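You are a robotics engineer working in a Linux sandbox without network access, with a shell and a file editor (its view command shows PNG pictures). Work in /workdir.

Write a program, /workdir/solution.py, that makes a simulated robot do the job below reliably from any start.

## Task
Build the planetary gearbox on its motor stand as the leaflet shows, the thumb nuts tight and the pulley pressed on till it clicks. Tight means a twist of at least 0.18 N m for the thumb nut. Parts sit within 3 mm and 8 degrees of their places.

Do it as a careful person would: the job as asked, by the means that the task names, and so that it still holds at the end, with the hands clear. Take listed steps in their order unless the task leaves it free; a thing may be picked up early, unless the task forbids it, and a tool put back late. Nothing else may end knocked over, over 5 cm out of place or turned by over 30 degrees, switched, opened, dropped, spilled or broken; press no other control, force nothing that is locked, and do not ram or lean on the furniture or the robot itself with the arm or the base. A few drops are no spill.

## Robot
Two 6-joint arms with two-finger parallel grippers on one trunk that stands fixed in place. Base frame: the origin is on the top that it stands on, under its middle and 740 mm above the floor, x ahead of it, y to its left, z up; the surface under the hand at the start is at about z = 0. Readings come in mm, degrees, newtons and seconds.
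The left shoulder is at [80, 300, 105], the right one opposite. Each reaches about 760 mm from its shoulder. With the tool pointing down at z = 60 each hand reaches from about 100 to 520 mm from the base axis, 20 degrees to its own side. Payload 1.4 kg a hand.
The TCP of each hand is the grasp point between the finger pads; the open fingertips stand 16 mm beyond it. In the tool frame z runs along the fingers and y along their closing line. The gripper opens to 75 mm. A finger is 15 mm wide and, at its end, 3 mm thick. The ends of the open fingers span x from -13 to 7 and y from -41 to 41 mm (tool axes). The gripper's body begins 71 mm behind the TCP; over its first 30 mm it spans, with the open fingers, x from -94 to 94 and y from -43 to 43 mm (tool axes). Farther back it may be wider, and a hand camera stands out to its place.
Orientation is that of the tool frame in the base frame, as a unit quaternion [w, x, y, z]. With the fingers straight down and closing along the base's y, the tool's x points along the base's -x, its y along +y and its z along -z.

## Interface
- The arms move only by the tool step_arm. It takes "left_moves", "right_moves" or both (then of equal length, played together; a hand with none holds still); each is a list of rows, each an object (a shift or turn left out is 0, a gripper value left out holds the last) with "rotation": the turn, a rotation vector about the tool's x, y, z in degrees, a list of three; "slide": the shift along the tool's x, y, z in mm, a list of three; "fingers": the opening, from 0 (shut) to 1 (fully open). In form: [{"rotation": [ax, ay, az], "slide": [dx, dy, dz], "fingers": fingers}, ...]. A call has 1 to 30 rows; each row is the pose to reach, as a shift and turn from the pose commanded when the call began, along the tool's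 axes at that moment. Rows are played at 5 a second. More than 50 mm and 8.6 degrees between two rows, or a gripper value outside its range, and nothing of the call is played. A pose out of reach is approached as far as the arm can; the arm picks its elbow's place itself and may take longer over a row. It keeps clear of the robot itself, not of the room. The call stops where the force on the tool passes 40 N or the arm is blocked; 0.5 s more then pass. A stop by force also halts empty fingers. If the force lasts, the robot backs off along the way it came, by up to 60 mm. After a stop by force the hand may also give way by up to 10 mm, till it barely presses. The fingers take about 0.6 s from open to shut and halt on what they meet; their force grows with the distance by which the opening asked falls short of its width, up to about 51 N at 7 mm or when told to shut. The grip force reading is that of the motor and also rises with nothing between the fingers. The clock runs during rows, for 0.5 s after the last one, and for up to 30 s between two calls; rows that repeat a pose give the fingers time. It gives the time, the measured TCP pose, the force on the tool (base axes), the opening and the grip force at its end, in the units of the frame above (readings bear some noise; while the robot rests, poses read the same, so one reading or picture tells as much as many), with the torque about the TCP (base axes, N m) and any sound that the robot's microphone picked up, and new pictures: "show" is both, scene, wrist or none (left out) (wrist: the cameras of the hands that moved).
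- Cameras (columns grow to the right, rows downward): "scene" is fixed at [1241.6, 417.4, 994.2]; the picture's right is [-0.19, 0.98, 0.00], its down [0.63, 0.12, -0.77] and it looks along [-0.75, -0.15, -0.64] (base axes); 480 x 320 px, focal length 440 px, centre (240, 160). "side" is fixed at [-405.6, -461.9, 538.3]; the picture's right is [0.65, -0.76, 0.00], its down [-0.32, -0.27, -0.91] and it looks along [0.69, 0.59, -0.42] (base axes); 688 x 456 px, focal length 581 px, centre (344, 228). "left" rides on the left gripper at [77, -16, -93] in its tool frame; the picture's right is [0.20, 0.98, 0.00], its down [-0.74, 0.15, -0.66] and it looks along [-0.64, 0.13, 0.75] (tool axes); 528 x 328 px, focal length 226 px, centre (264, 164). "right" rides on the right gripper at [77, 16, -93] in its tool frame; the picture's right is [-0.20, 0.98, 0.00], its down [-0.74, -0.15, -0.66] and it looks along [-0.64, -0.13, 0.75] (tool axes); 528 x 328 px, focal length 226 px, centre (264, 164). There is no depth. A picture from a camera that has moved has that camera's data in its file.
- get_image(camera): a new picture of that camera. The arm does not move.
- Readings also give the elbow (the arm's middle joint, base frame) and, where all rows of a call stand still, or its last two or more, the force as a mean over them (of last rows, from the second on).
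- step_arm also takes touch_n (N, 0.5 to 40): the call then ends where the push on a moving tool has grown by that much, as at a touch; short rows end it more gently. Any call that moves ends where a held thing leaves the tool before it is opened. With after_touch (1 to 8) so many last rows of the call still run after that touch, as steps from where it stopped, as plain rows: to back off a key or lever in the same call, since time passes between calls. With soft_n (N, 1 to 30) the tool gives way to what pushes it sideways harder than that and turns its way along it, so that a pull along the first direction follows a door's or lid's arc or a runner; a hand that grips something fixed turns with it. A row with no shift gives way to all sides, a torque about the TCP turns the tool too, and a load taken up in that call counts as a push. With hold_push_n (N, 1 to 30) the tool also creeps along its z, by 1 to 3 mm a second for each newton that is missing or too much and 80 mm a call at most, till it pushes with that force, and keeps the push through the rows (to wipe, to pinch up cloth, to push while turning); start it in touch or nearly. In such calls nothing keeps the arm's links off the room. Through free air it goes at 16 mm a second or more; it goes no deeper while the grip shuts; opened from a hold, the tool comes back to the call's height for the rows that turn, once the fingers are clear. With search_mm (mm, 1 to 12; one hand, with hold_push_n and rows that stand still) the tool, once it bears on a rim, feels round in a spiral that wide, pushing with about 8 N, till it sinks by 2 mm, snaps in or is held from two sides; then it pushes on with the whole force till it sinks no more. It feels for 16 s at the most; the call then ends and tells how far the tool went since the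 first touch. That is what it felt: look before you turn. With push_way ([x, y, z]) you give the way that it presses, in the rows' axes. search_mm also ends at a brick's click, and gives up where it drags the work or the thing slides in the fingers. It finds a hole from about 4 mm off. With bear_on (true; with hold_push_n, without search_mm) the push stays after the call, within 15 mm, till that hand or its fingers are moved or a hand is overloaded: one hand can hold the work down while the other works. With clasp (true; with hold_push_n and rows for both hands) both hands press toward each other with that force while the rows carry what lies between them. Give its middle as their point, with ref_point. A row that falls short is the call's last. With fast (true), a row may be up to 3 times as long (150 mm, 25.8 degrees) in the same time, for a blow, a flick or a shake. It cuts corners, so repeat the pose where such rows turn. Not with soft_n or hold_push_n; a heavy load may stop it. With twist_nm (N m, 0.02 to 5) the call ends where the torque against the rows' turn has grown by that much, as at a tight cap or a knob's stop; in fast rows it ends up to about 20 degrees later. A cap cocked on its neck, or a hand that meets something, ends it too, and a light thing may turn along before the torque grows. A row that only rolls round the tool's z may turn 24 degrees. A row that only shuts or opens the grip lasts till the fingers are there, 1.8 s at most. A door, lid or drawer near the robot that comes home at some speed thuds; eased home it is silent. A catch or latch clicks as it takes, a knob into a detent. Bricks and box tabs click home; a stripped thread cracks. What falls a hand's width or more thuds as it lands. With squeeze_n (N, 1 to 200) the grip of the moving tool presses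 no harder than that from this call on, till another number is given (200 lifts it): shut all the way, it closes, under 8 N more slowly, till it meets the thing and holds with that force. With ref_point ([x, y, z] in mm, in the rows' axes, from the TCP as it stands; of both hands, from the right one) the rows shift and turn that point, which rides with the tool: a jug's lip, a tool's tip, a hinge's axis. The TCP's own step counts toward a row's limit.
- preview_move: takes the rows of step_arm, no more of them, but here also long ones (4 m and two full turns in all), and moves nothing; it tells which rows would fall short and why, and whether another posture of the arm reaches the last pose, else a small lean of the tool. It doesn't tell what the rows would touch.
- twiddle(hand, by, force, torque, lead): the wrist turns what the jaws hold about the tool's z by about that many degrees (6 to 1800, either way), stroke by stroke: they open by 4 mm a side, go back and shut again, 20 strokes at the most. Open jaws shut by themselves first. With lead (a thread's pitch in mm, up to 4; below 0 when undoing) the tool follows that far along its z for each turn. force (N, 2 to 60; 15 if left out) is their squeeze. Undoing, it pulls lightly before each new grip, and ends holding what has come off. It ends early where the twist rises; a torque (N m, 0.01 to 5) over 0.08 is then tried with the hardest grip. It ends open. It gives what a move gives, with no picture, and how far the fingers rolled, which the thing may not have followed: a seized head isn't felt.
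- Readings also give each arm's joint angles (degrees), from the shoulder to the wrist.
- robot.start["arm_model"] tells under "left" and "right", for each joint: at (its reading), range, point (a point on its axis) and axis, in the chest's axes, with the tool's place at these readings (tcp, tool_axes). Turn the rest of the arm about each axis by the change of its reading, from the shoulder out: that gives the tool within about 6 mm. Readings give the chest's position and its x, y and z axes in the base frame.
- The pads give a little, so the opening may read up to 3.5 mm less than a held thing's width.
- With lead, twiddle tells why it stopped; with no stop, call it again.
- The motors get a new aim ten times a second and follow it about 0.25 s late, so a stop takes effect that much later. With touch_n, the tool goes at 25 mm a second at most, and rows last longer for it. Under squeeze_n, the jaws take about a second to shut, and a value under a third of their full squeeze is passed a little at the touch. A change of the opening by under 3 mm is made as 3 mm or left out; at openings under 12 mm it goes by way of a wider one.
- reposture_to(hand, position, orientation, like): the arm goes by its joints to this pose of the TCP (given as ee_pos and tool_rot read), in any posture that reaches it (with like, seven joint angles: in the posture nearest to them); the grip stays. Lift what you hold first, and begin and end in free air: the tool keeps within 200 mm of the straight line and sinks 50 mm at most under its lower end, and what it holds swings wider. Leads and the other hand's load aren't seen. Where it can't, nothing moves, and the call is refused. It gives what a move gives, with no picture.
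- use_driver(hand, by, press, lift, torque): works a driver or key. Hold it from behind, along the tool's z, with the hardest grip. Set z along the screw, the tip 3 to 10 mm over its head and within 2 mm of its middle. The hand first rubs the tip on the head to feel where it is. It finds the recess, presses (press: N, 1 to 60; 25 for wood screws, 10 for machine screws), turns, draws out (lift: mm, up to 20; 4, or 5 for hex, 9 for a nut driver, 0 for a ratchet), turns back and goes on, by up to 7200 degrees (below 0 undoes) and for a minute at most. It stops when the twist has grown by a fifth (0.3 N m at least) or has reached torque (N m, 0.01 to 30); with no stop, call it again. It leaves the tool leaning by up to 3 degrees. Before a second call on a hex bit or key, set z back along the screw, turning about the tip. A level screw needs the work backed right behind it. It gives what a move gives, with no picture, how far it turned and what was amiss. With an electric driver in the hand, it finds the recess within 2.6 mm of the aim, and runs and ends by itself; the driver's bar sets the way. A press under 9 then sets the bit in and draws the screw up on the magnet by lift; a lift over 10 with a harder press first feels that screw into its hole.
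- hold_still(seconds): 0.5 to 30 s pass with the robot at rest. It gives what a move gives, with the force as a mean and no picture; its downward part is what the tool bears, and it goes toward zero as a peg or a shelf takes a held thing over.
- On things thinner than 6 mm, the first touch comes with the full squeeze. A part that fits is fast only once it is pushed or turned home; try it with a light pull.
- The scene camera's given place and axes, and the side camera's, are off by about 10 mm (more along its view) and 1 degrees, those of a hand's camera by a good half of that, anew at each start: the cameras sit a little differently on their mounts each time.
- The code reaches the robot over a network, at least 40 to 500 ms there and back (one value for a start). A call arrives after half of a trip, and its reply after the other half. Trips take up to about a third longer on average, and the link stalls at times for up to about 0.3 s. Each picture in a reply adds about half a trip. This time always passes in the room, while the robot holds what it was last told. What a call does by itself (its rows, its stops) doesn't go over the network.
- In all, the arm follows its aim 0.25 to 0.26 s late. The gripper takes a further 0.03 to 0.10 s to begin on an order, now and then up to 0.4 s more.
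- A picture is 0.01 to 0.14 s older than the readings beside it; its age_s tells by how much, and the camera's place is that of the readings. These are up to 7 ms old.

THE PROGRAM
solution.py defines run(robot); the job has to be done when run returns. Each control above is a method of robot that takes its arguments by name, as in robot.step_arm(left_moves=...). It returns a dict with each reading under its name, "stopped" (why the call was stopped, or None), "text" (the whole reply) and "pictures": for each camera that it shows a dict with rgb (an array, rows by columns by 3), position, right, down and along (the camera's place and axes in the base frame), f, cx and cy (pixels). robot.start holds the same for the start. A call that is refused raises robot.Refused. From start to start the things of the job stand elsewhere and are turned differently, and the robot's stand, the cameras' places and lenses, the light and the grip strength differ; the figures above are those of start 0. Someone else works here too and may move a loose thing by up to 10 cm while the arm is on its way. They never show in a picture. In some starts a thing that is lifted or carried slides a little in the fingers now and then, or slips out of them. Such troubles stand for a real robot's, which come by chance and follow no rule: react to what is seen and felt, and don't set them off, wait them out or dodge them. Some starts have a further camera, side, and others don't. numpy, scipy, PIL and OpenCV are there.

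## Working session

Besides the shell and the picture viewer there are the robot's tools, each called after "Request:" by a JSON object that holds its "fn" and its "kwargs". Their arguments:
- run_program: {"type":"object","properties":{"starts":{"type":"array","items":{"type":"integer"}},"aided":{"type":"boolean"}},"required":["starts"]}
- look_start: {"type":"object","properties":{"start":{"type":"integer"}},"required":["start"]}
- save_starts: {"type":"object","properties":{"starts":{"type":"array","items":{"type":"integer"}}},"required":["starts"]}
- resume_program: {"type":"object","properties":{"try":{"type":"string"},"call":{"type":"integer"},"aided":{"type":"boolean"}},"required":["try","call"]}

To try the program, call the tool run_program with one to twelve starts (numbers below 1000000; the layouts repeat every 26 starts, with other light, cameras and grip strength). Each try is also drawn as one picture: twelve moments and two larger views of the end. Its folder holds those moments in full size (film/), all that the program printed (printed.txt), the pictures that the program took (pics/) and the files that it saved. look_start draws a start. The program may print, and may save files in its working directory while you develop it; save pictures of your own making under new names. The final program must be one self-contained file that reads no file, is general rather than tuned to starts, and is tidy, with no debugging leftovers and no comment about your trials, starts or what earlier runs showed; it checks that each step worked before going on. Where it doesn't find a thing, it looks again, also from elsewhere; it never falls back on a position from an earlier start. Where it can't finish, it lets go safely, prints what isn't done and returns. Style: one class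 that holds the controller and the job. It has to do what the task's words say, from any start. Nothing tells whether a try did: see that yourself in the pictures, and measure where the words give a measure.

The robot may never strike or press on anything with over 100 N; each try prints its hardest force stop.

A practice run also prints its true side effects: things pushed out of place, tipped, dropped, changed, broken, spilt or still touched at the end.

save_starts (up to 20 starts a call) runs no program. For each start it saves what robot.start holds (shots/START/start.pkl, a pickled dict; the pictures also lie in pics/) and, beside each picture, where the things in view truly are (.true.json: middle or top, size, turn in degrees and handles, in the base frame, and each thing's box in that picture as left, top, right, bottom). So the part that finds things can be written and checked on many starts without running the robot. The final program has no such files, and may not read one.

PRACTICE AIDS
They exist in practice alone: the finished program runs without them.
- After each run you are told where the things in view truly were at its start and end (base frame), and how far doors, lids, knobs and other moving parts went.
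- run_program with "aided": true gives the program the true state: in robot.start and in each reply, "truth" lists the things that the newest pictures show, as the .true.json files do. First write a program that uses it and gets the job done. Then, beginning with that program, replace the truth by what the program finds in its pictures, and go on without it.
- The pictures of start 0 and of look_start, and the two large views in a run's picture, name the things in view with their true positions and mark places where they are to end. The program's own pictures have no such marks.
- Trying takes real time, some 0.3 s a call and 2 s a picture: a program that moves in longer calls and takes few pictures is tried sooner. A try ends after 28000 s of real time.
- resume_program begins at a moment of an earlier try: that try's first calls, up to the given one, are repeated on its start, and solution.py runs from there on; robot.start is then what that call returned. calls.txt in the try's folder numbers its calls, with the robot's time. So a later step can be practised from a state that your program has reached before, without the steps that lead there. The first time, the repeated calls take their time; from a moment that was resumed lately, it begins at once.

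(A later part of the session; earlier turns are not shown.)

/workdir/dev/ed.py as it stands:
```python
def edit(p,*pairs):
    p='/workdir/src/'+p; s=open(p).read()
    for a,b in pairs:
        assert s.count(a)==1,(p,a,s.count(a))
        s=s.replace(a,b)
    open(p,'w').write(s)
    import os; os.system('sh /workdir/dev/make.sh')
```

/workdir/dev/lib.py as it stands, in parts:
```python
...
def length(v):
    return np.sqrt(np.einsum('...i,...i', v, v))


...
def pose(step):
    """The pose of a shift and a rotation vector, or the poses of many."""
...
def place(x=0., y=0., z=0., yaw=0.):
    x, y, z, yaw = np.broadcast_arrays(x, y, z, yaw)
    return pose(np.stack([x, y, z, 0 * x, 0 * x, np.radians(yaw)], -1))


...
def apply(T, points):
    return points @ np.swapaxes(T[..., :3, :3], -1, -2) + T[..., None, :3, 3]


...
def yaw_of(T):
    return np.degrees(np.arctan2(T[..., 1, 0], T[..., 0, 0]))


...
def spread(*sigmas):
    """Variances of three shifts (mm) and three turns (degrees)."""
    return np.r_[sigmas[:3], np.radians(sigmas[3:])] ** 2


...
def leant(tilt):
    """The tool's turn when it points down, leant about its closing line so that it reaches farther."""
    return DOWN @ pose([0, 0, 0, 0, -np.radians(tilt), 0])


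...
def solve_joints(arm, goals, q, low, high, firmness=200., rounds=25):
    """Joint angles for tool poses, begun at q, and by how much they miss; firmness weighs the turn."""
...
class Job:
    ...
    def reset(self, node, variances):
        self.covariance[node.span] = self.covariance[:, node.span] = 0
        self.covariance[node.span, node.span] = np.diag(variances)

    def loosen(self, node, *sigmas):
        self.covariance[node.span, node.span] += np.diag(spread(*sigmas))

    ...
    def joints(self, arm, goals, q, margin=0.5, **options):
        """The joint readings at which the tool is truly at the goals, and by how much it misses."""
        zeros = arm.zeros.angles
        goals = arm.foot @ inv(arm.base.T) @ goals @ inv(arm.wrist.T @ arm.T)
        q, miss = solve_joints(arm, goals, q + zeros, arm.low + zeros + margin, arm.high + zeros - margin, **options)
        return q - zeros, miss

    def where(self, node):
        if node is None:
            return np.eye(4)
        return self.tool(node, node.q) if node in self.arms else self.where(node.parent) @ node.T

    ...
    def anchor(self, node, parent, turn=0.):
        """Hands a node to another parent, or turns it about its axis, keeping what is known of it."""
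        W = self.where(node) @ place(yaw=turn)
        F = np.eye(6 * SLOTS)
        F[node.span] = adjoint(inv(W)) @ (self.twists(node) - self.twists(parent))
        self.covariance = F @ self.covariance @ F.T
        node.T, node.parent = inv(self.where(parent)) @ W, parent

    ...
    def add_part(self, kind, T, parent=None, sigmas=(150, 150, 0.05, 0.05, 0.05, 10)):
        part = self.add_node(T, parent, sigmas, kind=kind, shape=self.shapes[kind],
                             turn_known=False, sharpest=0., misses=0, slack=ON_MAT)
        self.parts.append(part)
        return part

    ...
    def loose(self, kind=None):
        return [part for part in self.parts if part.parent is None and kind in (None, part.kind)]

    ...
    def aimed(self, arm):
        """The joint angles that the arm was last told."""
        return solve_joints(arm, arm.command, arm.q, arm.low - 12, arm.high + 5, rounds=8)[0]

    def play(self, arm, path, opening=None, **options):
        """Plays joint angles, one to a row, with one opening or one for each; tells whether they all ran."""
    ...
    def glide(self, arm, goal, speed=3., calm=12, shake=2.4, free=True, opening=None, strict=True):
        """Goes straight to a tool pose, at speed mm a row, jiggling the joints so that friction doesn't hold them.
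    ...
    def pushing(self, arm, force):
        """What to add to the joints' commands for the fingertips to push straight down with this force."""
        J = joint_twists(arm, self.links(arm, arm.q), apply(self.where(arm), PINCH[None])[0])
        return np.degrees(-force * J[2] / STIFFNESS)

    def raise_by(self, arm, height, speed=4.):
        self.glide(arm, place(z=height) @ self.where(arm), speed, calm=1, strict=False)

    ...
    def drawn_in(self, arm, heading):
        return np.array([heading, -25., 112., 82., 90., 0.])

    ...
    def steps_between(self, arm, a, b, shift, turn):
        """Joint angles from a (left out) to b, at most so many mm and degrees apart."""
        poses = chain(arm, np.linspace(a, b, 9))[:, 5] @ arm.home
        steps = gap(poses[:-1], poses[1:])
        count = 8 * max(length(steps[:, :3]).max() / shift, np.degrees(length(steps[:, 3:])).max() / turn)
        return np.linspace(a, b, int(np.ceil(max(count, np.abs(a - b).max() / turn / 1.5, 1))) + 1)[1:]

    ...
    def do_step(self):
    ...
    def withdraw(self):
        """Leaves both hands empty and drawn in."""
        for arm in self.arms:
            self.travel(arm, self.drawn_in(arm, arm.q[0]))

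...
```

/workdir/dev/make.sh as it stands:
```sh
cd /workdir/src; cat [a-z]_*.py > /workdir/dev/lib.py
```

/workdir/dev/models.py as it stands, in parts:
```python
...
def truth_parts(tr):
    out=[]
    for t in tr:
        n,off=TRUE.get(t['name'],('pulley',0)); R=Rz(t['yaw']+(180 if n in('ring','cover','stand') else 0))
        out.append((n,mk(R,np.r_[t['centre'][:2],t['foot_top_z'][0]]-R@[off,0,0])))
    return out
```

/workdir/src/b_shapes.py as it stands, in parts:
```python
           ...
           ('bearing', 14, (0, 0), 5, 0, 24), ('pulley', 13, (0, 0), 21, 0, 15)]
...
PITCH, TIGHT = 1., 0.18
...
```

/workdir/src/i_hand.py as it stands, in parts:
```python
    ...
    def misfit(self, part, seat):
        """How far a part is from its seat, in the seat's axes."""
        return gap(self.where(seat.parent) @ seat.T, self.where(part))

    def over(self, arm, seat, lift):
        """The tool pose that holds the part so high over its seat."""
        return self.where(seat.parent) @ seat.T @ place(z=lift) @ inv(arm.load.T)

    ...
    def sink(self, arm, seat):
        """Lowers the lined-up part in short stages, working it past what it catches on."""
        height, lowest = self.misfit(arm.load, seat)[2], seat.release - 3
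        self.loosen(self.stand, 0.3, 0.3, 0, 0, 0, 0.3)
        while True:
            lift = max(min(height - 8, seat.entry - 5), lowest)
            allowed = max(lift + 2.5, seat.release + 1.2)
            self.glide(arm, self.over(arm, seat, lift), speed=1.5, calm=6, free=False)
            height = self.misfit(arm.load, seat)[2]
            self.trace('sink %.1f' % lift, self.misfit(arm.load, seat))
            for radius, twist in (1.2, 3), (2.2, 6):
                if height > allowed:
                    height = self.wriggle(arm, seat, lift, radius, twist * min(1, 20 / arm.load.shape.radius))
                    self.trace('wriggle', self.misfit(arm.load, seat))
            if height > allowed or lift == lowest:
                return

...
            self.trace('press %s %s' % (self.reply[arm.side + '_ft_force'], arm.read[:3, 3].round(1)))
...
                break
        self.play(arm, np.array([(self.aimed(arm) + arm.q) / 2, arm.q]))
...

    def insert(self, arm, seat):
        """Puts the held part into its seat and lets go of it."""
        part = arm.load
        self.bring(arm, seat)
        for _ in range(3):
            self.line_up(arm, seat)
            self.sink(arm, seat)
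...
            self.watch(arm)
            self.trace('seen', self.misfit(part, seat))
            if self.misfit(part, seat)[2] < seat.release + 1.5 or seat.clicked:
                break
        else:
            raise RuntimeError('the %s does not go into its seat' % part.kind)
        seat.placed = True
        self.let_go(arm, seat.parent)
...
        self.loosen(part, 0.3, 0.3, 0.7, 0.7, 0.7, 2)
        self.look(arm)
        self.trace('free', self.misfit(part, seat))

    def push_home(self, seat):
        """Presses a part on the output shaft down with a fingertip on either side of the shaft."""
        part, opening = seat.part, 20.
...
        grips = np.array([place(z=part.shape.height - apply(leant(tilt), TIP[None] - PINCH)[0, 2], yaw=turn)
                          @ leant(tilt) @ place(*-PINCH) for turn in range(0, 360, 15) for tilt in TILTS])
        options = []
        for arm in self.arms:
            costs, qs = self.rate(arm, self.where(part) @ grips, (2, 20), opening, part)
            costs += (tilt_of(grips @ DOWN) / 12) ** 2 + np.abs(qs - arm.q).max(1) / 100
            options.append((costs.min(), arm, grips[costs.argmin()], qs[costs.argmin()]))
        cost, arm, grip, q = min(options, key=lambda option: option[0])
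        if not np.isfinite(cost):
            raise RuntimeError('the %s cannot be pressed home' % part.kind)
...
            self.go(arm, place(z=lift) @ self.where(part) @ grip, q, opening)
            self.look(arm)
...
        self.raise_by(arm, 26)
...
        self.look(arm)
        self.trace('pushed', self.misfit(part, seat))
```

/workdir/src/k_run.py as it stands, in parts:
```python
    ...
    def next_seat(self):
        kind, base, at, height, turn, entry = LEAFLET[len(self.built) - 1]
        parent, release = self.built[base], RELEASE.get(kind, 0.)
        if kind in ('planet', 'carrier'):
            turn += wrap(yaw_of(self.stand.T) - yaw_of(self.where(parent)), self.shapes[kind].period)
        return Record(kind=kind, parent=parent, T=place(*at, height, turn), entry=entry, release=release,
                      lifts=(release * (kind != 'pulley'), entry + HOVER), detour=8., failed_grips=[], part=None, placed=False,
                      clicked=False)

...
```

```bash
cd /workdir; cat runs/031_start1/printed.txt | cut -c1-260
```

```text
  grasp bearing left at [ 50. -89.] cost 1.6 tilt 10 direct True q [ 89.  29.  88.  60. 101.  63.]
    width 29.8 inhand [-0.42  0.42  0.11  0.16 -0.08 -0.32]
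   look 197 BAD ['planet 0.36 c1.00 s2 e0.4 x1.4', 'planet 0.34 c1.00 s3 e0.4 x1.4']
   look 198 BAD ['planet 0.33 c1.00 s2 e0.4 x1.5']
    #590 line up [ 0.23  0.31 27.05  0.16  0.23  0.08] true [ 0.1   0.04 27.   -0.34]
   look 199 BAD ['planet 0.35 c1.00 s4 e0.4 x1.5']
    #592 line up [-0.86  0.53 26.42  0.23  0.36  0.07] true [-0.79  1.14 26.   -0.3 ]
   look 200 BAD ['planet 0.34 c1.00 s4 e0.4 x1.5']
    #594 line up [ 0.44  0.03 27.2  -0.08  0.14 -0.13] true [ 1.09 -0.06 27.   -0.48]
    #595 sink 19.0 [ 2.49  1.08 23.89 -0.37 -1.    0.09] 
    #596 wriggle [ 1.75 -0.08 24.15 -0.32 -0.82 -0.87] 
    #597 wriggle [-0.09  1.01 19.32  0.07 -0.01 -0.74] 
    #598 sink 11.3 [-0.39  0.02 19.07 -0.53 -0.89 -0.22] 
    #599 wriggle [ 0.59  0.66 18.79 -0.63 -1.02 -0.82] 
    #600 wriggle [ 0.25 -0.05 12.58 -0.33 -0.17 -0.92] 
    #601 sink 4.6 [ 1.01  0.47 11.96 -0.56 -0.93  0.  ] 
    #602 wriggle [ 0.85  0.38 11.99 -0.74 -1.03 -0.86] 
    #603 wriggle [ 0.88  0.26  6.46 -0.29 -0.34 -0.6 ] 
    #604 sink 2.0 [ 0.63  0.    6.37 -0.25 -0.82 -0.22] 
    #605 wriggle [ 0.88  0.67  6.42 -0.47 -0.9  -0.72] 
    #606 wriggle [ 0.86  0.37  6.01 -0.46 -0.92 -0.85] 
   look 201 BAD ['planet 0.25 c1.00 s6 e0.2 x1.7', 'planet 0.37 c1.00 s2 e0.2 x1.6']
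    #607 seen [-0.6  -0.19  6.2  -0.41 -0.92 -0.69] true [-0.9   0.15  6.   -1.04]
   look 202 BAD ['planet 0.23 c1.00 s3 e0.2 x1.5']
    #611 free [-0.65 -0.21  6.4  -0.4  -1.14 -0.88] true [-0.9   0.15  6.   -1.29]
   look 203 BAD ['planet 0.22 c1.00 s2 e0.3 x1.4']
   look 204 BAD ['planet 0.22 c1.00 s1 e0.3 x1.6']
    #618 press [1.1, -1.5, 16.4] [334.2 171.3 138. ]  
    #619 press [-0.3, 0.0, 21.1] [333.5 171.3 136.6]  
    #620 press [1.8, -1.8, 26.9] [333.5 171.4 129. ]  
   look 205 BAD ['planet 0.26 c1.00 s1 e0.3 x1.5', 'planet 0.39 c1.00 s1 e0.2 x1.4']
    #623 pushed [-0.42 -0.23  0.95 -0.58 -1.96  0.17] true [ 0.1   0.04  0.   -0.02]
  TRUE stand [333.24 164.8 ] -69.0 plan(14.8 25.1 84.0 y-11 t0) plan(-30.4 -0.4 84.0 y-12 t0) ring(-0.5 -0.4 80.0 y0 t0) carr(-0.4 -0.4 79.0 y-60 t0) plan(14.4 -26.1 84.0 y-12 t0) ring(-0.5 -0.7 56.0 y-0 t0) outp(-0.2 -0.5 98.0 y-60 t0) cove(-0.3 -0.3 105.0 y0
== 18 call 623 t=1319 real 2062 cpu 9
  grasp pulley right at [ 355. -224.] cost 8.7 tilt 10 direct False q [ 15.   9. 113.  46.  91.   8.]
    width 38.6 inhand [-0.71  0.09 -0.36  0.29 -0.14  0.14]
  grasp pulley left at [142.  11.] cost 1.1 tilt 10 direct True q [ 74.   9. 114.  49.  91.  -2.]
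    width 38.4 inhand [ 0.4  -0.02 -0.77 -0.   -0.01 -0.23]
   look 214 BAD ['planet 0.23 c1.00 s0 e0.4 x1.4']
   look 215 BAD ['planet 0.18 c1.00 s0 e0.4 x1.5']
    #656 line up [-0.15  1.07 16.2   0.01 -0.12 -0.24] true [ 0.35  1.69 17.   -0.43]
   look 216 BAD ['planet 0.20 c1.00 s0 e0.4 x1.5']
    #658 line up [ 0.26  0.17 17.27  0.17 -0.32  0.08] true [ 0.25  0.7  18.   -0.13]
    #659 sink 9.3 [ 0.07 -0.91  9.6  -0.05 -0.19 -0.04] 
    #660 sink 1.6 [-0.18 -0.2   2.05 -0.04  0.07 -0.14] 
    #661 sink -3.0 [ 0.28 -1.74 -0.31 -0.54  0.14  0.04] 
    #662 press [-0.4, 0.6, 14.3] [335.3 169.5 137. ]  
    #663 press [0.4, -2.2, 22.8] [334.9 171.1 135.7]  
    #664 press [1.1, -0.7, 28.4] [334.2 170.5 131.4]  
   look 217 BAD ['planet 0.17 c1.00 s0 e0.4 x1.7']
    #666 seen [-0.07 -1.15 -0.79 -0.37 -0.14  1.19] true [ 0.24 -0.2   1.    0.91]
   look 218 BAD ['planet 0.21 c1.00 s0 e0.4 x1.4']
    #670 free [ 0.25 -0.75 -0.19 -0.6  -0.04  1.19] true [ 1.23 -0.29  1.    1.  ]
   look 219 BAD ['planet 0.28 c1.00 s4 e0.4 x1.3']
   look 220 BAD ['planet 0.25 c1.00 s2 e0.4 x1.5']
    #676 press [-0.5, -0.2, 13.2] [336.4 171.3 152.2]  
    #677 press [-0.9, -0.4, 20.1] [336.7 171.8 150.4]  
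   #678 t=1424 step_arm {'heard': 'snap'}
    #678 press [2.3, -1.3, 31.2] [335.9 171.9 146.4]  
   look 221 BAD ['planet 0.27 c1.00 s1 e0.4 x1.3']
    #681 pushed [ 0.22 -0.48 -0.94 -0.13 -0.12  1.08] true [-0.67  0.88  0.    0.95]
  TRUE stand [333.24 164.8 ] -69.0 plan(-30.0 0.5 84.0 y-12 t0) ring(-0.5 -0.4 80.0 y0 t0) carr(-0.0 0.5 79.0 y-60 t0) plan(14.4 -26.1 84.0 y-12 t0) ring(-0.5 -0.7 56.0 y-0 t0) outp(-0.7 0.9 98.0 y59 t0) cove(-0.3 -0.3 105.0 y0 t0) bear(-0.3 -0.2 110.0 y-0 t0)
== fail1 call 681 t=1428 real 2605 cpu 16
Step 19: the pulley has not clicked.
   look 222 BAD ['planet 0.36 c1.00 s1 e0.2 x1.1']
   look 223 BAD ['planet 0.24 c1.00 s4 e0.4 x1.3']
   look 224 BAD ['planet 0.26 c1.00 s3 e0.4 x1.5']
    #691 press [0.5, -0.4, 13.6] [337.5 170.9 151.5]  
    #692 press [-0.5, -0.4, 22.3] [337.2 170.7 150.3]  
    #693 press [1.5, -2.0, 31.4] [336.6 171.5 146.3]  
   look 225 BAD ['planet 0.30 c1.00 s2 e0.4 x1.3']
    #696 pushed [ 0.13 -0.4  -0.95  0.13 -0.17  0.91] true [-0.67  0.88  0.    0.82]
  TRUE stand [333.24 164.8 ] -69.0 plan(-30.0 0.5 84.0 y-12 t0) ring(-0.5 -0.4 80.0 y0 t0) carr(-0.0 0.5 79.0 y-60 t0) plan(14.4 -26.1 84.0 y-12 t0) ring(-0.5 -0.7 56.0 y-0 t0) outp(-0.7 0.9 98.0 y59 t0) cove(-0.3 -0.3 105.0 y0 t0) bear(-0.3 -0.2 110.0 y-0 t0)
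== fail2 call 696 t=1453 real 2819 cpu 17
Step 19: the pulley has not clicked.
   look 226 BAD ['planet 0.39 c1.00 s1 e0.2 x1.1']
   look 227 BAD ['planet 0.26 c1.00 s2 e0.4 x1.3']
   look 228 BAD ['planet 0.22 c1.00 s2 e0.4 x1.5']
    #706 press [0.2, 0.5, 14.8] [336.5 170.2 151.4]  
    #707 press [0.4, -1.1, 23.2] [335.8 171.1 149.8]  
    #708 press [2.4, -0.5, 30.1] [335.5 170.2 146.4]  
   look 229 BAD ['planet 0.31 c1.00 s2 e0.4 x1.3']
    #711 pushed [ 0.09 -0.32 -1.01  0.14 -0.22  0.73] true [ 0.24 -0.2   0.    0.63]
  TRUE stand [333.24 164.8 ] -69.0 plan(-30.0 0.5 84.0 y-12 t0) ring(-0.5 -0.4 80.0 y0 t0) carr(-0.0 0.5 79.0 y-60 t0) plan(14.4 -26.1 84.0 y-12 t0) ring(-0.5 -0.7 56.0 y-0 t0) outp(-1.0 -0.1 98.0 y59 t0) cove(-0.3 -0.3 105.0 y0 t0) bear(-0.3 -0.2 110.0 y-0 t0
== fail3 call 711 t=1478 real 3043 cpu 19
Step 19: the pulley has not clicked.
   look 231 BAD ['planet 0.27 c1.00 s2 e0.4 x1.3']
   look 232 BAD ['planet 0.24 c1.00 s2 e0.3 x1.5']
    #721 press [1.2, -0.2, 16.0] [336.2 170.7 151.5]  
    #722 press [1.9, 0.4, 23.0] [335.4 171.3 149.9]  
    #723 press [1.7, -0.7, 31.7] [335.  170.9 146.4]  
   look 233 BAD ['planet 0.29 c1.00 s2 e0.4 x1.3', 'planet 0.39 c1.00 s1 e0.2 x1.2']
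    #726 pushed [ 0.05 -0.3  -1.15  0.28 -0.39  0.69] true [-0.85 -0.19  0.   -0.46]
  TRUE stand [333.24 164.8 ] -69.0 plan(-30.0 0.5 84.0 y-12 t0) ring(-0.5 -0.4 80.0 y0 t0) carr(-0.0 0.5 79.0 y-60 t0) plan(14.4 -26.1 84.0 y-12 t0) ring(-0.5 -0.7 56.0 y-0 t0) outp(-1.1 -0.1 98.0 y-60 t0) cove(-0.3 -0.3 105.0 y0 t0) bear(-0.3 -0.2 110.0 y-0 t
== fail4 call 726 t=1503 real 3275 cpu 21
Step 19: the pulley has not clicked.
   look 234 BAD ['planet 0.39 c1.00 s1 e0.2 x1.1']
   look 235 BAD ['planet 0.28 c1.00 s3 e0.4 x1.3']
   look 236 BAD ['planet 0.24 c1.00 s2 e0.4 x1.5']
    #736 press [-1.4, 1.6, 13.8] [336.3 170.2 151.6]  
    #737 press [-0.3, -0.7, 23.1] [336.2 171.5 150. ]  
    #738 press [-1.1, -0.6, 29.4] [336.  171.4 146.4]  
   look 237 BAD ['planet 0.30 c1.00 s3 e0.4 x1.3']
    #741 pushed [ 0.02 -0.29 -1.11  0.28 -0.32  0.69] true [-0.85 -0.19  0.   -0.44]
  TRUE stand [333.24 164.8 ] -69.0 plan(-30.0 0.5 84.0 y-12 t0) ring(-0.5 -0.4 80.0 y0 t0) carr(-0.0 0.5 79.0 y-60 t0) plan(14.4 -26.1 84.0 y-12 t0) ring(-0.5 -0.7 56.0 y-0 t0) outp(-1.1 -0.1 98.0 y-60 t0) cove(-0.3 -0.3 105.0 y0 t0) bear(-0.3 -0.2 110.0 y-0 t
== fail5 call 741 t=1527 real 3491 cpu 23
Step 19: the pulley has not clicked.
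   look 239 BAD ['planet 0.30 c1.00 s2 e0.4 x1.3']
   look 240 BAD ['planet 0.30 c1.00 s1 e0.4 x1.5']
    #751 press [-0.6, -0.2, 13.5] [336.3 170.3 151.6]  
    #752 press [-0.5, 0.0, 22.6] [335.7 171.4 149.5]  
    #753 press [0.4, -0.6, 29.6] [335.7 171.3 146.2]  
   look 241 BAD ['planet 0.29 c1.00 s1 e0.4 x1.3', 'planet 0.40 c1.00 s1 e0.2 x1.2']
    #756 pushed [-0.01 -0.3  -1.19  0.35 -0.35  0.7 ] true [-0.76 -0.11  0.    0.55]
  TRUE stand [333.24 164.8 ] -69.0 plan(-30.0 0.5 84.0 y-12 t0) ring(-0.5 -0.4 80.0 y0 t0) carr(-0.0 0.5 79.0 y-60 t0) plan(14.4 -26.1 84.0 y-12 t0) ring(-0.5 -0.7 56.0 y-0 t0) outp(-1.0 -0.1 98.0 y59 t0) cove(-0.3 -0.3 105.0 y0 t0) bear(-0.3 -0.2 110.0 y-0 t0
== fail6 call 756 t=1552 real 3709 cpu 25
Step 19: the pulley has not clicked.
   look 242 BAD ['planet 0.37 c1.00 s2 e0.2 x1.1']
   look 243 BAD ['planet 0.28 c1.00 s2 e0.4 x1.3']
   look 244 BAD ['planet 0.24 c1.00 s2 e0.4 x1.5']
    #766 press [1.2, 0.0, 16.1] [335.6 170.5 151.7]  
    #767 press [0.6, -1.0, 24.9] [334.6 171.4 149.4]  
    #768 press [0.3, -0.7, 31.0] [334.8 170.8 146.5]  
   look 245 BAD ['planet 0.28 c1.00 s3 e0.4 x1.3']
    #771 pushed [-0.01 -0.29 -1.28  0.41 -0.5   0.74] true [-0.76 -0.11  0.    0.57]
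  TRUE stand [333.24 164.8 ] -69.0 plan(-30.0 0.5 84.0 y-12 t0) ring(-0.5 -0.4 80.0 y0 t0) carr(-0.0 0.5 79.0 y-60 t0) plan(14.4 -26.1 84.0 y-12 t0) ring(-0.5 -0.7 56.0 y-0 t0) outp(-1.0 -0.1 98.0 y59 t0) cove(-0.3 -0.3 105.0 y0 t0) bear(-0.3 -0.2 110.0 y-0 t0
== fail7 call 771 t=1577 real 3924 cpu 27
Step 19: the pulley has not clicked.
Traceback (most recent call last):
  File "solution.py", line 12, in run
    j.built=(j.built+[part]*3)[:n]; j.do_step()
                                    ~~~~~~~~~^^
  File "/workdir/dev/devjob.py", line 86, in do_step
    Job.do_step(s); s.true_stack(); s.checkpoint('%02d'%(len(s.built)-1))
    ~~~~~~~~~~~^^^
  File "/workdir/dev/lib.py", line 1749, in do_step
    raise RuntimeError('the %s could not be fitted' % seat.kind)
RuntimeError: the pulley could not be fitted
== fail call 771 t=1577 real 3924 cpu 27
```

```bash
cd /workdir; python3 - <<'E'
import sys; sys.path.insert(0,'/workdir/dev')
from ed import edit
s=open('src/i_hand.py').read()
a=s.index('    def press(self'); b=s.index('    def insert(self')
s=s[:a]+'''    def press(self, arm, goal):
        """Pushes ever harder straight down towards a tool pose, and eases off; tells whether something clicked."""
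        self.heard, clicked = '', False
        q = self.joints(arm, goal, arm.q)[0]
        self.play(arm, np.linspace(self.aimed(arm), q, int(length(gap(arm.command, goal)[:3]) / 4) + 2)[1:])
        for forces in (5, 10, 15, 19), (23, 27), (31, 34), (37, 37), (40, 40):
            ran = self.play(arm, q + np.outer(forces, self.pushing(arm, 1)))
            self.trace('press %s %s' % (self.reply[arm.side + '_ft_force'], arm.read[:3, 3].round(1)))
            clicked = 'click' in self.heard or 'snap' in self.heard
            if clicked or not ran or self.reply[arm.side + '_ft_force'][2] > 35:
                break
        self.play(arm, np.array([(self.aimed(arm) + arm.q) / 2, arm.q]))
        return clicked

'''+s[b:]
s=s.replace("seat.clicked = self.press(arm, 34)\n            self.watch","seat.clicked = self.press(arm, self.over(arm, seat, 0))\n            self.watch")
s=s.replace("""        self.glide(arm, place(z=-2) @ self.where(part) @ grip, calm=6, free=False)
        seat.clicked = self.press(arm, 34)
        self.raise_by(arm, 26)
        self.loosen(part, 0, 0, 3, 1, 1, 0)
""","""        seat.clicked = self.press(arm, self.where(seat.parent) @ seat.T @ grip)
        height = gap(self.where(seat.parent) @ seat.T @ grip, self.where(arm))[2]
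        self.raise_by(arm, 26)
        part.T = seat.T @ place(z=max(-height, 0))
        self.reset(part, spread(0.4, 0.4, 2, 0.7, 0.7, 0.01))
""")
s=s.replace("""        self.loosen(part, 0.3, 0.3, 0.7 + 2 * (seat.kind == 'bearing'), 0.7, 0.7, 2)
""","""        if seat.kind == 'bearing':
            part.T = seat.T @ place(z=12)
            self.reset(part, spread(0.4, 0.4, 5, 0.7, 0.7, 0.01))
        self.loosen(part, 0.3, 0.3, 0.7, 0.7, 0.7, 2)
""")
s=s.replace("""        part, opening = seat.part, 20.
        grips = np""","""        part, opening = seat.part, 20.
        self.anchor(part, seat.parent, yaw_of(seat.T) - yaw_of(part.T))
        grips = np""")
s=s.replace("""        for lift in 24, 4:
            self.go(arm, place(z=lift) @ self.where(part) @ grip, q, opening)""","""        for lift in 20, 4:
            self.go(arm, place(z=lift) @ self.where(part) @ grip, q, opening)""").replace("@ grips, (2, 24), opening, part)","@ grips, (2, 20), opening, part)")
s=s.replace("""            allowed = max(lift + 2.5, seat.release + 1.2) + 4 * (seat.kind == 'pulley')""","""            allowed = max(lift + 2.5, seat.release + 1.2)""")
s=s.replace("""            if seat.kind == 'pulley' and self.misfit(part, seat)[2] < seat.entry - 4:
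""","""            if seat.kind == 'pulley' and self.misfit(part, seat)[2] < seat.release + 1.5:
""")
open('src/i_hand.py','w').write(s)
edit('b_shapes.py',('''# How far above its seat a part is let go: a nut where its thread begins, the bearing where the fingers meet the hub.
RELEASE = {'nut': 6., 'bearing': 5.}''','''# How far above its seat the sliding fit of a part ends; from there on it is screwed or pressed.
RELEASE = {'nut': 6., 'bearing': 18., 'pulley': 9.}'''))
edit('k_run.py',("lifts=(release, entry + HOVER)","lifts=(release * (kind != 'pulley'), entry + HOVER)"))
E
cat layouts.py | head -40; python3 - <<'E'
import json,glob,numpy as np
for st in range(26):
    seen=[]
    for f in glob.glob('/workdir/shots/%d/pics/*.true.json'%st):
        for t in json.load(open(f))['things']:
            if not any(t['name']==u['name'] and t['centre']==u['centre'] for u in seen): seen.append(t)
    print(st,len([t for t in seen if t['name']!='leaflet']),sum(t['name']=='thumb nut' for t in seen),end=' | ')
E
```

```text
import json, numpy as np, cv2, pickle, glob
tiles=[]
col={'gearbox motor stand':(0,0,0),'planet carrier':(160,160,160),'sun gear':(0,200,255),'planet gear':(0,0,255),'ring gear':(255,0,0),'geared carrier plate':(0,220,220),'output plate':(0,128,255),'gearbox cover':(120,120,60),'ball bearing':(255,0,255)}
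names=set()
for i in range(26):
    T={}
    for f in glob.glob(f'shots/{i}/pics/*.true.json'):
        for t in json.load(open(f))['things']:
            T[(t['name'],tuple(t['centre']))]=t
    d=pickle.load(open(f'shots/{i}/start.pkl','rb'))
    im=np.full((280,400,3),255,np.uint8)
    P=lambda x,y:(int(200-y/4),int(200-x/4))
    for s in(300,-300): cv2.circle(im,P(60,s),12,(0,150,0),-1)
    cv2.circle(im,P(0,0),10,(0,150,0),-1)
    for t in T.values():
        names.add(t['name'])
        cv2.circle(im,P(*t['centre'][:2]),int(t['size'][0]/8),col.get(t['name'],(0,100,100)),2)
    for h in('left','right'): cv2.drawMarker(im,P(*d[h+'_ee_pos'][:2]),(0,150,0))
    cv2.putText(im,str(i),(5,20),0,0.7,(0,0,0),2); cv2.rectangle(im,(0,0),(399,279),(0,0,0))
    tiles.append(im)
    st=[t for t in T.values() if 'stand' in t['name']][0]
    print(i,len(T),list(d['pictures']),st['centre'],st['yaw'],st['size'],d['left_ee_pos'],d['right_ee_pos'],d['chest position'], d['pictures']['left']['f'])
print(names)
while len(tiles)%4: tiles.append(tiles[0]*0)
cv2.imwrite('view/layouts.png',np.vstack([np.hstack(tiles[j:j+4]) for j in range(0,len(tiles),4)]))
0 16 0 | 1 16 0 | 2 16 0 | 3 16 0 | 4 16 0 | 5 16 0 | 6 16 0 | 7 16 0 | 8 16 0 | 9 16 0 | 10 16 0 | 11 16 1 | 12 16 0 | 13 16 0 | 14 16 0 | 15 16 0 | 16 16 0 | 17 16 0 | 18 16 0 | 19 16 0 | 20 16 0 | 21 16 1 | 22 16 0 | 23 16 0 | 24 16 0 | 25 16 0 | 
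```

```bash
cd /workdir; python3 - <<'E'
import sys; sys.path.insert(0,'/workdir/dev')
from ed import edit
edit('i_hand.py',('''        grips = np.array([place(z=part.shape.height - apply(leant(tilt), TIP[None] - PINCH)[0, 2], yaw=turn)
                          @ leant(tilt) @ place(*-PINCH) for turn in range(0, 360, 15) for tilt in TILTS])''',
'''        grips = np.array([place(z=part.shape.height, yaw=turn) @ leant(tilt) @ place(-np.clip(tilt, -5, 5), 0, -TIP[2])
                          for turn in range(0, 360, 15) for tilt in TILTS])'''),("seat.part, 20.","seat.part, 22."))
E
cat > dev/mock.py <<'E'
import sys; sys.path.insert(0,'/workdir/dev')
from devjob import *
import glob
from scipy.spatial import ConvexHull
def layout(st):
    seen=[]
    for f in glob.glob('/workdir/shots/%d/pics/*.true.json'%st):
        for t in json.load(open(f))['things']:
            if t['name']!='leaflet' and not any(t['name']==u['name'] and t['centre']==u['centre'] for u in seen): seen.append(t)
    return truth_parts(seen)
class Robot:
    class Refused(Exception): pass
    def __init__(s,st):
        s.start=pickle.load(open('/workdir/shots/%d/start.pkl'%st,'rb')); s.r={k:v for k,v in s.start.items() if k not in('pictures','arm_model')}; s.t=0; s.n=0
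    def step_arm(s,**k):
        j=s.j; r=dict(s.r); s.n+=1
        for a in j.arms:
            rows=k.get(a.side+'_moves')
            if not rows: continue
            assert len(rows)<=30; s.t+=0.2*len(rows)+0.9
            T0=a.command; prev=T0; q=a.q
            for row in rows:
                T=T0@pose(np.r_[row['slide'],np.radians(row['rotation'])]); g=gap(prev,T); prev=T; m=3 if k.get('fast') else 1
                assert length(g[:3])<=50*m and np.degrees(length(g[3:]))<=8.6*m
                q=solve_joints(a,T,q,a.low-12,a.high+5,rounds=2)[0]
            if s.stuck: T=a.read; q=a.q
            x,y,z,w=Rotation.from_matrix(T[:3,:3]).as_quat(); r[a.side+'_ee_pos']=T[:3,3]; r[a.side+'_tool_rot']=[w,x,y,z]
            r[a.side+'_joint angles']=np.r_[q[:2],0,q[2:]]; r[a.side+'_moment']=[0,0,0.4]
            if 'fingers' in rows[-1]: r[a.side+'_width']=max(rows[-1]['fingers']*75,s.grip if rows[-1]['fingers']==0 else 0)
        r['stopped']=None; r['heard']='snap' if s.stuck else None; s.r=r; return r
    grip=0; stuck=False
class Mock(Job):
    def look(s,arm,view=None): return list(s.parts)
    def trace(s,tag,v=None):
        if tag.startswith('strokes'): s.log.append(tag[8:])
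    def grasp(s,plan):
        s.robot.grip=plan.hold.width-1; s.log.append('%s:%s%d%s%s'%(plan.part.kind[:4],plan.arm.side[0],plan.hold.tilt[np.argmin(length(gap(plan.T,plan.hold.T)))],'' if plan.direct else '*','(%.0f)'%plan.cost if plan.cost>12 else '')); Job.grasp(s,plan)
    def press(s,arm,goal):
        s.glide(arm,goal); s.robot.stuck=True
        try: return Job.press(s,arm,goal)
        finally: s.robot.stuck=False; arm.command=arm.read
    def tighten(s,plan):
        p=s.pushing; s.pushing=lambda a,f:np.zeros(6)
        try: return Job.tighten(s,plan)
        finally: del s.pushing
    def look_elsewhere(s,*a,**k): return False
def make(st,seed=0):
    rb=Robot(st); j=Mock(rb); rb.j=j; j.log=[]; L=layout(st); rng=np.random.default_rng(seed+st)
    for n,T,_ in L:
        p=j.add_part(n,T,None,(.1,.1,.05,.05,.05,.1))
        if n=='stand': j.stand=p
    pts=np.array([T[:2,3] for _,T,_ in L]+[a.foot[:2,3] for a in j.arms]); H=ConvexHull(pts).equations
    d=(GRID[...,:2]@H[:,:2].T+H[:,2]).max(-1); j.off_mat=d-110; j.mat=j.off_mat<0; j.sharpness[:]=1
    for kind,shape in j.shapes.items():
        while len(j.loose(kind))<shape.count:
            c=GRID[d<10]; c=c[rng.integers(len(c))]
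            if all(length(c-p.T[:3,3])>p.shape.radius+shape.radius+35 for p in j.parts) and length(c)>100 and 110<min(length(c-a.foot[:3,3]) for a in j.arms)<620: j.add_part(kind,place(*c),None,(.1,.1,.05,.05,.05,.1))
    for a in j.arms: j.play(a,j.steps_between(a,a.q,j.drawn_in(a,a.q[0]),20,5),14)
    j.built=[j.stand]; return j
if __name__=='__main__':
    for st in map(int,sys.argv[1:]):
        t0=time.time(); j=make(st)
        try:
            while len(j.built)<=19: j.do_step()
            j.withdraw()
        except Exception as e: traceback.print_exc(file=sys.stdout,limit=-2) if not isinstance(e,RuntimeError) else print('FAILED',e)
        print('== layout',st,'built',len(j.built)-1,'sim %.0f calls %d cpu %.0f'%(j.robot.t,j.robot.n,time.time()-t0),' '.join(j.log),flush=True)
E
export OMP_NUM_THREADS=1 OPENBLAS_NUM_THREADS=1; (timeout 500 python3 dev/mock.py 1 2 3 4 5 6 7 8 9 10 11 12 0 > /tmp/m1.txt 2>&1 & timeout 500 python3 dev/mock.py $(seq 13 25) > /tmp/m2.txt 2>&1; wait); cat /tmp/m1.txt /tmp/m2.txt | cut -c1-420
```

```text
Step 1: the carrier does not sit in its place.
Step 1: the carrier does not sit in its place.
Step 1: the carrier does not sit in its place.
Step 1: the carrier does not sit in its place.
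Step 1: the carrier does not sit in its place.
Step 1: the carrier does not sit in its place.
Step 1: the carrier does not sit in its place.
FAILED the carrier could not be fitted
== layout 1 built 0 sim 257 calls 101 cpu 24 carr:l0 carr:l0 carr:l0 carr:l0 carr:l0 carr:l0 carr:l0
Step 1: the carrier does not sit in its place.
Step 1: the carrier does not sit in its place.
Step 1: the carrier does not sit in its place.
Step 1: the carrier does not sit in its place.
Step 1: the carrier does not sit in its place.
Step 1: the carrier does not sit in its place.
Step 1: the carrier does not sit in its place.
FAILED the carrier could not be fitted
== layout 2 built 0 sim 255 calls 100 cpu 24 carr:l0 carr:l0 carr:l0 carr:l0 carr:l0 carr:l0 carr:l0
Step 1: the carrier does not sit in its place.
Step 1: the carrier does not sit in its place.
Step 1: the carrier does not sit in its place.
Step 1: the carrier does not sit in its place.
Step 1: the carrier does not sit in its place.
Step 1: the carrier does not sit in its place.
Step 1: the carrier does not sit in its place.
FAILED the carrier could not be fitted
== layout 3 built 0 sim 259 calls 102 cpu 24 carr:r10 carr:r0 carr:r0 carr:r0 carr:r0 carr:r0 carr:r0
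Step 1: the carrier does not sit in its place.
Step 1: the carrier does not sit in its place.
Step 1: the carrier does not sit in its place.
Step 1: the carrier does not sit in its place.
Step 1: the carrier does not sit in its place.
Step 1: the carrier does not sit in its place.
Step 1: the carrier does not sit in its place.
FAILED the carrier could not be fitted
== layout 4 built 0 sim 253 calls 100 cpu 23 carr:l0 carr:l0 carr:l0 carr:l0 carr:l0 carr:l0 carr:l0
Step 1: the carrier does not sit in its place.
Step 1: the carrier does not sit in its place.
Step 1: the carrier does not sit in its place.
Step 1: the carrier does not sit in its place.
Step 1: the carrier does not sit in its place.
Step 1: the carrier does not sit in its place.
Step 1: the carrier does not sit in its place.
FAILED the carrier could not be fitted
== layout 5 built 0 sim 254 calls 100 cpu 24 carr:l0 carr:l0 carr:l0 carr:l0 carr:l0 carr:l0 carr:l0
Step 1: the carrier does not sit in its place.
Step 1: the carrier does not sit in its place.
Step 1: the carrier does not sit in its place.
Step 1: the carrier does not sit in its place.
Step 1: the carrier does not sit in its place.
Step 1: the carrier does not sit in its place.
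Step 1: the carrier does not sit in its place.
FAILED the carrier could not be fitted
== layout 6 built 0 sim 258 calls 101 cpu 23 carr:l30 carr:l0 carr:l0 carr:l0 carr:l0 carr:l0 carr:l0
Step 1: the carrier does not sit in its place.
Step 1: the carrier does not sit in its place.
Step 1: the carrier does not sit in its place.
Step 1: the carrier does not sit in its place.
Step 1: the carrier does not sit in its place.
Step 1: the carrier does not sit in its place.
Step 1: the carrier does not sit in its place.
FAILED the carrier could not be fitted
== layout 7 built 0 sim 255 calls 100 cpu 20 carr:l0 carr:l0 carr:l0 carr:l0 carr:l0 carr:l0 carr:l0
Step 1: the carrier does not sit in its place.
Step 1: the carrier does not sit in its place.
Step 1: the carrier does not sit in its place.
Step 1: the carrier does not sit in its place.
Step 1: the carrier does not sit in its place.
Step 1: the carrier does not sit in its place.
Step 1: the carrier does not sit in its place.
FAILED the carrier could not be fitted
== layout 8 built 0 sim 258 calls 101 cpu 32 carr:r30 carr:r0 carr:r0 carr:r0 carr:r0 carr:r0 carr:r0
Step 1: the carrier does not sit in its place.
Step 1: the carrier does not sit in its place.
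Step 1: the carrier does not sit in its place.
Step 1: the carrier does not sit in its place.
Step 1: the carrier does not sit in its place.
Step 1: the carrier does not sit in its place.
Step 1: the carrier does not sit in its place.
FAILED the carrier could not be fitted
== layout 9 built 0 sim 255 calls 100 cpu 22 carr:l0 carr:l0 carr:l0 carr:l0 carr:l0 carr:l0 carr:l0
Step 1: the carrier does not sit in its place.
Step 1: the carrier does not sit in its place.
Step 1: the carrier does not sit in its place.
Step 1: the carrier does not sit in its place.
Step 1: the carrier does not sit in its place.
Step 1: the carrier does not sit in its place.
Step 1: the carrier does not sit in its place.
FAILED the carrier could not be fitted
== layout 10 built 0 sim 254 calls 100 cpu 24 carr:l0 carr:l0 carr:l0 carr:l0 carr:l0 carr:l0 carr:l0
Step 1: the carrier does not sit in its place.
Step 1: the carrier does not sit in its place.
Step 1: the carrier does not sit in its place.
Step 1: the carrier does not sit in its place.
Step 1: the carrier does not sit in its place.
Step 1: the carrier does not sit in its place.
Step 1: the carrier does not sit in its place.
FAILED the carrier could not be fitted
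== layout 11 built 0 sim 253 calls 100 cpu 28 carr:l0 carr:l0 carr:l0 carr:l0 carr:l0 carr:l0 carr:l0
Step 1: the carrier does not sit in its place.
Step 1: the carrier does not sit in its place.
Step 1: the carrier does not sit in its place.
Step 1: the carrier does not sit in its place.
Step 1: the carrier does not sit in its place.
Step 1: the carrier does not sit in its place.
Step 1: the carrier does not sit in its place.
FAILED the carrier could not be fitted
== layout 12 built 0 sim 256 calls 100 cpu 21 carr:l0 carr:l0 carr:l0 carr:l0 carr:l0 carr:l0 carr:l0
Step 1: the carrier does not sit in its place.
Step 1: the carrier does not sit in its place.
Step 1: the carrier does not sit in its place.
Step 1: the carrier does not sit in its place.
Step 1: the carrier does not sit in its place.
Step 1: the carrier does not sit in its place.
Step 1: the carrier does not sit in its place.
FAILED the carrier could not be fitted
== layout 0 built 0 sim 260 calls 100 cpu 22 carr:l0 carr:l0 carr:l0 carr:l0 carr:l0 carr:l0 carr:l0
Step 1: the carrier does not sit in its place.
Step 1: the carrier does not sit in its place.
Step 1: the carrier does not sit in its place.
Step 1: the carrier does not sit in its place.
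Step 1: the carrier does not sit in its place.
Step 1: the carrier does not sit in its place.
Step 1: the carrier does not sit in its place.
FAILED the carrier could not be fitted
== layout 13 built 0 sim 257 calls 101 cpu 25 carr:l20 carr:l0 carr:l0 carr:l0 carr:l0 carr:l0 carr:l0
Step 1: the carrier does not sit in its place.
Step 1: the carrier does not sit in its place.
Step 1: the carrier does not sit in its place.
Step 1: the carrier does not sit in its place.
Step 1: the carrier does not sit in its place.
Step 1: the carrier does not sit in its place.
Step 1: the carrier does not sit in its place.
FAILED the carrier could not be fitted
== layout 14 built 0 sim 254 calls 100 cpu 20 carr:l0 carr:l0 carr:l0 carr:l0 carr:l0 carr:l0 carr:l0
Step 1: the carrier does not sit in its place.
Step 1: the carrier does not sit in its place.
Step 1: the carrier does not sit in its place.
Step 1: the carrier does not sit in its place.
Step 1: the carrier does not sit in its place.
Step 1: the carrier does not sit in its place.
Step 1: the carrier does not sit in its place.
FAILED the carrier could not be fitted
== layout 15 built 0 sim 254 calls 100 cpu 21 carr:l0 carr:l0 carr:l0 carr:l0 carr:l0 carr:l0 carr:l0
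Step 1: the carrier does not sit in its place.
Step 1: the carrier does not sit in its place.
Step 1: the carrier does not sit in its place.
Step 1: the carrier does not sit in its place.
Step 1: the carrier does not sit in its place.
Step 1: the carrier does not sit in its place.
Step 1: the carrier does not sit in its place.
FAILED the carrier could not be fitted
== layout 16 built 0 sim 255 calls 100 cpu 21 carr:l0 carr:l0 carr:l0 carr:l0 carr:l0 carr:l0 carr:l0
Step 1: the carrier does not sit in its place.
Step 1: the carrier does not sit in its place.
Step 1: the carrier does not sit in its place.
Step 1: the carrier does not sit in its place.
Step 1: the carrier does not sit in its place.
Step 1: the carrier does not sit in its place.
Step 1: the carrier does not sit in its place.
FAILED the carrier could not be fitted
== layout 17 built 0 sim 257 calls 101 cpu 18 carr:l0 carr:l0 carr:l0 carr:l0 carr:l0 carr:l0 carr:l0
Step 1: the carrier does not sit in its place.
Step 1: the carrier does not sit in its place.
Step 1: the carrier does not sit in its place.
Step 1: the carrier does not sit in its place.
Step 1: the carrier does not sit in its place.
Step 1: the carrier does not sit in its place.
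Step 1: the carrier does not sit in its place.
FAILED the carrier could not be fitted
== layout 18 built 0 sim 254 calls 100 cpu 23 carr:l10 carr:l10 carr:l10 carr:l10 carr:l10 carr:l10 carr:l10
Step 1: the carrier does not sit in its place.
Step 1: the carrier does not sit in its place.
Step 1: the carrier does not sit in its place.
Step 1: the carrier does not sit in its place.
Step 1: the carrier does not sit in its place.
Step 1: the carrier does not sit in its place.
Step 1: the carrier does not sit in its place.
FAILED the carrier could not be fitted
== layout 19 built 0 sim 255 calls 100 cpu 19 carr:l10 carr:l10 carr:l10 carr:l10 carr:l10 carr:l10 carr:l10
Step 1: the carrier does not sit in its place.
Step 1: the carrier does not sit in its place.
Step 1: the carrier does not sit in its place.
Step 1: the carrier does not sit in its place.
Step 1: the carrier does not sit in its place.
Step 1: the carrier does not sit in its place.
Step 1: the carrier does not sit in its place.
FAILED the carrier could not be fitted
== layout 20 built 0 sim 255 calls 100 cpu 24 carr:l0 carr:l0 carr:l0 carr:l0 carr:l0 carr:l0 carr:l0
Step 1: the carrier does not sit in its place.
Step 1: the carrier does not sit in its place.
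Step 1: the carrier does not sit in its place.
Step 1: the carrier does not sit in its place.
Step 1: the carrier does not sit in its place.
Step 1: the carrier does not sit in its place.
Step 1: the carrier does not sit in its place.
FAILED the carrier could not be fitted
== layout 21 built 0 sim 255 calls 100 cpu 25 carr:l0 carr:l0 carr:l0 carr:l0 carr:l0 carr:l0 carr:l0
Step 1: the carrier does not sit in its place.
Step 1: the carrier does not sit in its place.
Step 1: the carrier does not sit in its place.
Step 1: the carrier does not sit in its place.
Step 1: the carrier does not sit in its place.
Step 1: the carrier does not sit in its place.
Step 1: the carrier does not sit in its place.
FAILED the carrier could not be fitted
== layout 22 built 0 sim 256 calls 100 cpu 22 carr:l0 carr:l0 carr:l0 carr:l0 carr:l0 carr:l0 carr:l0
Step 1: the carrier does not sit in its place.
Step 1: the carrier does not sit in its place.
Step 1: the carrier does not sit in its place.
Step 1: the carrier does not sit in its place.
Step 1: the carrier does not sit in its place.
Step 1: the carrier does not sit in its place.
Step 1: the carrier does not sit in its place.
FAILED the carrier could not be fitted
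== layout 23 built 0 sim 289 calls 113 cpu 29 carr:l38*(17) carr:l0 carr:l10 carr:l10 carr:l10 carr:l10 carr:l10 carr:l10
Step 1: the carrier does not sit in its place.
Step 1: the carrier does not sit in its place.
Step 1: the carrier does not sit in its place.
Step 1: the carrier does not sit in its place.
Step 1: the carrier does not sit in its place.
Step 1: the carrier does not sit in its place.
Step 1: the carrier does not sit in its place.
FAILED the carrier could not be fitted
== layout 24 built 0 sim 256 calls 100 cpu 22 carr:l0 carr:l0 carr:l0 carr:l0 carr:l0 carr:l0 carr:l0
Step 1: the carrier does not sit in its place.
Step 1: the carrier does not sit in its place.
Step 1: the carrier does not sit in its place.
Step 1: the carrier does not sit in its place.
Step 1: the carrier does not sit in its place.
Step 1: the carrier does not sit in its place.
Step 1: the carrier does not sit in its place.
FAILED the carrier could not be fitted
== layout 25 built 0 sim 257 calls 101 cpu 26 carr:l0 carr:l0 carr:l0 carr:l0 carr:l0 carr:l0 carr:l0
```

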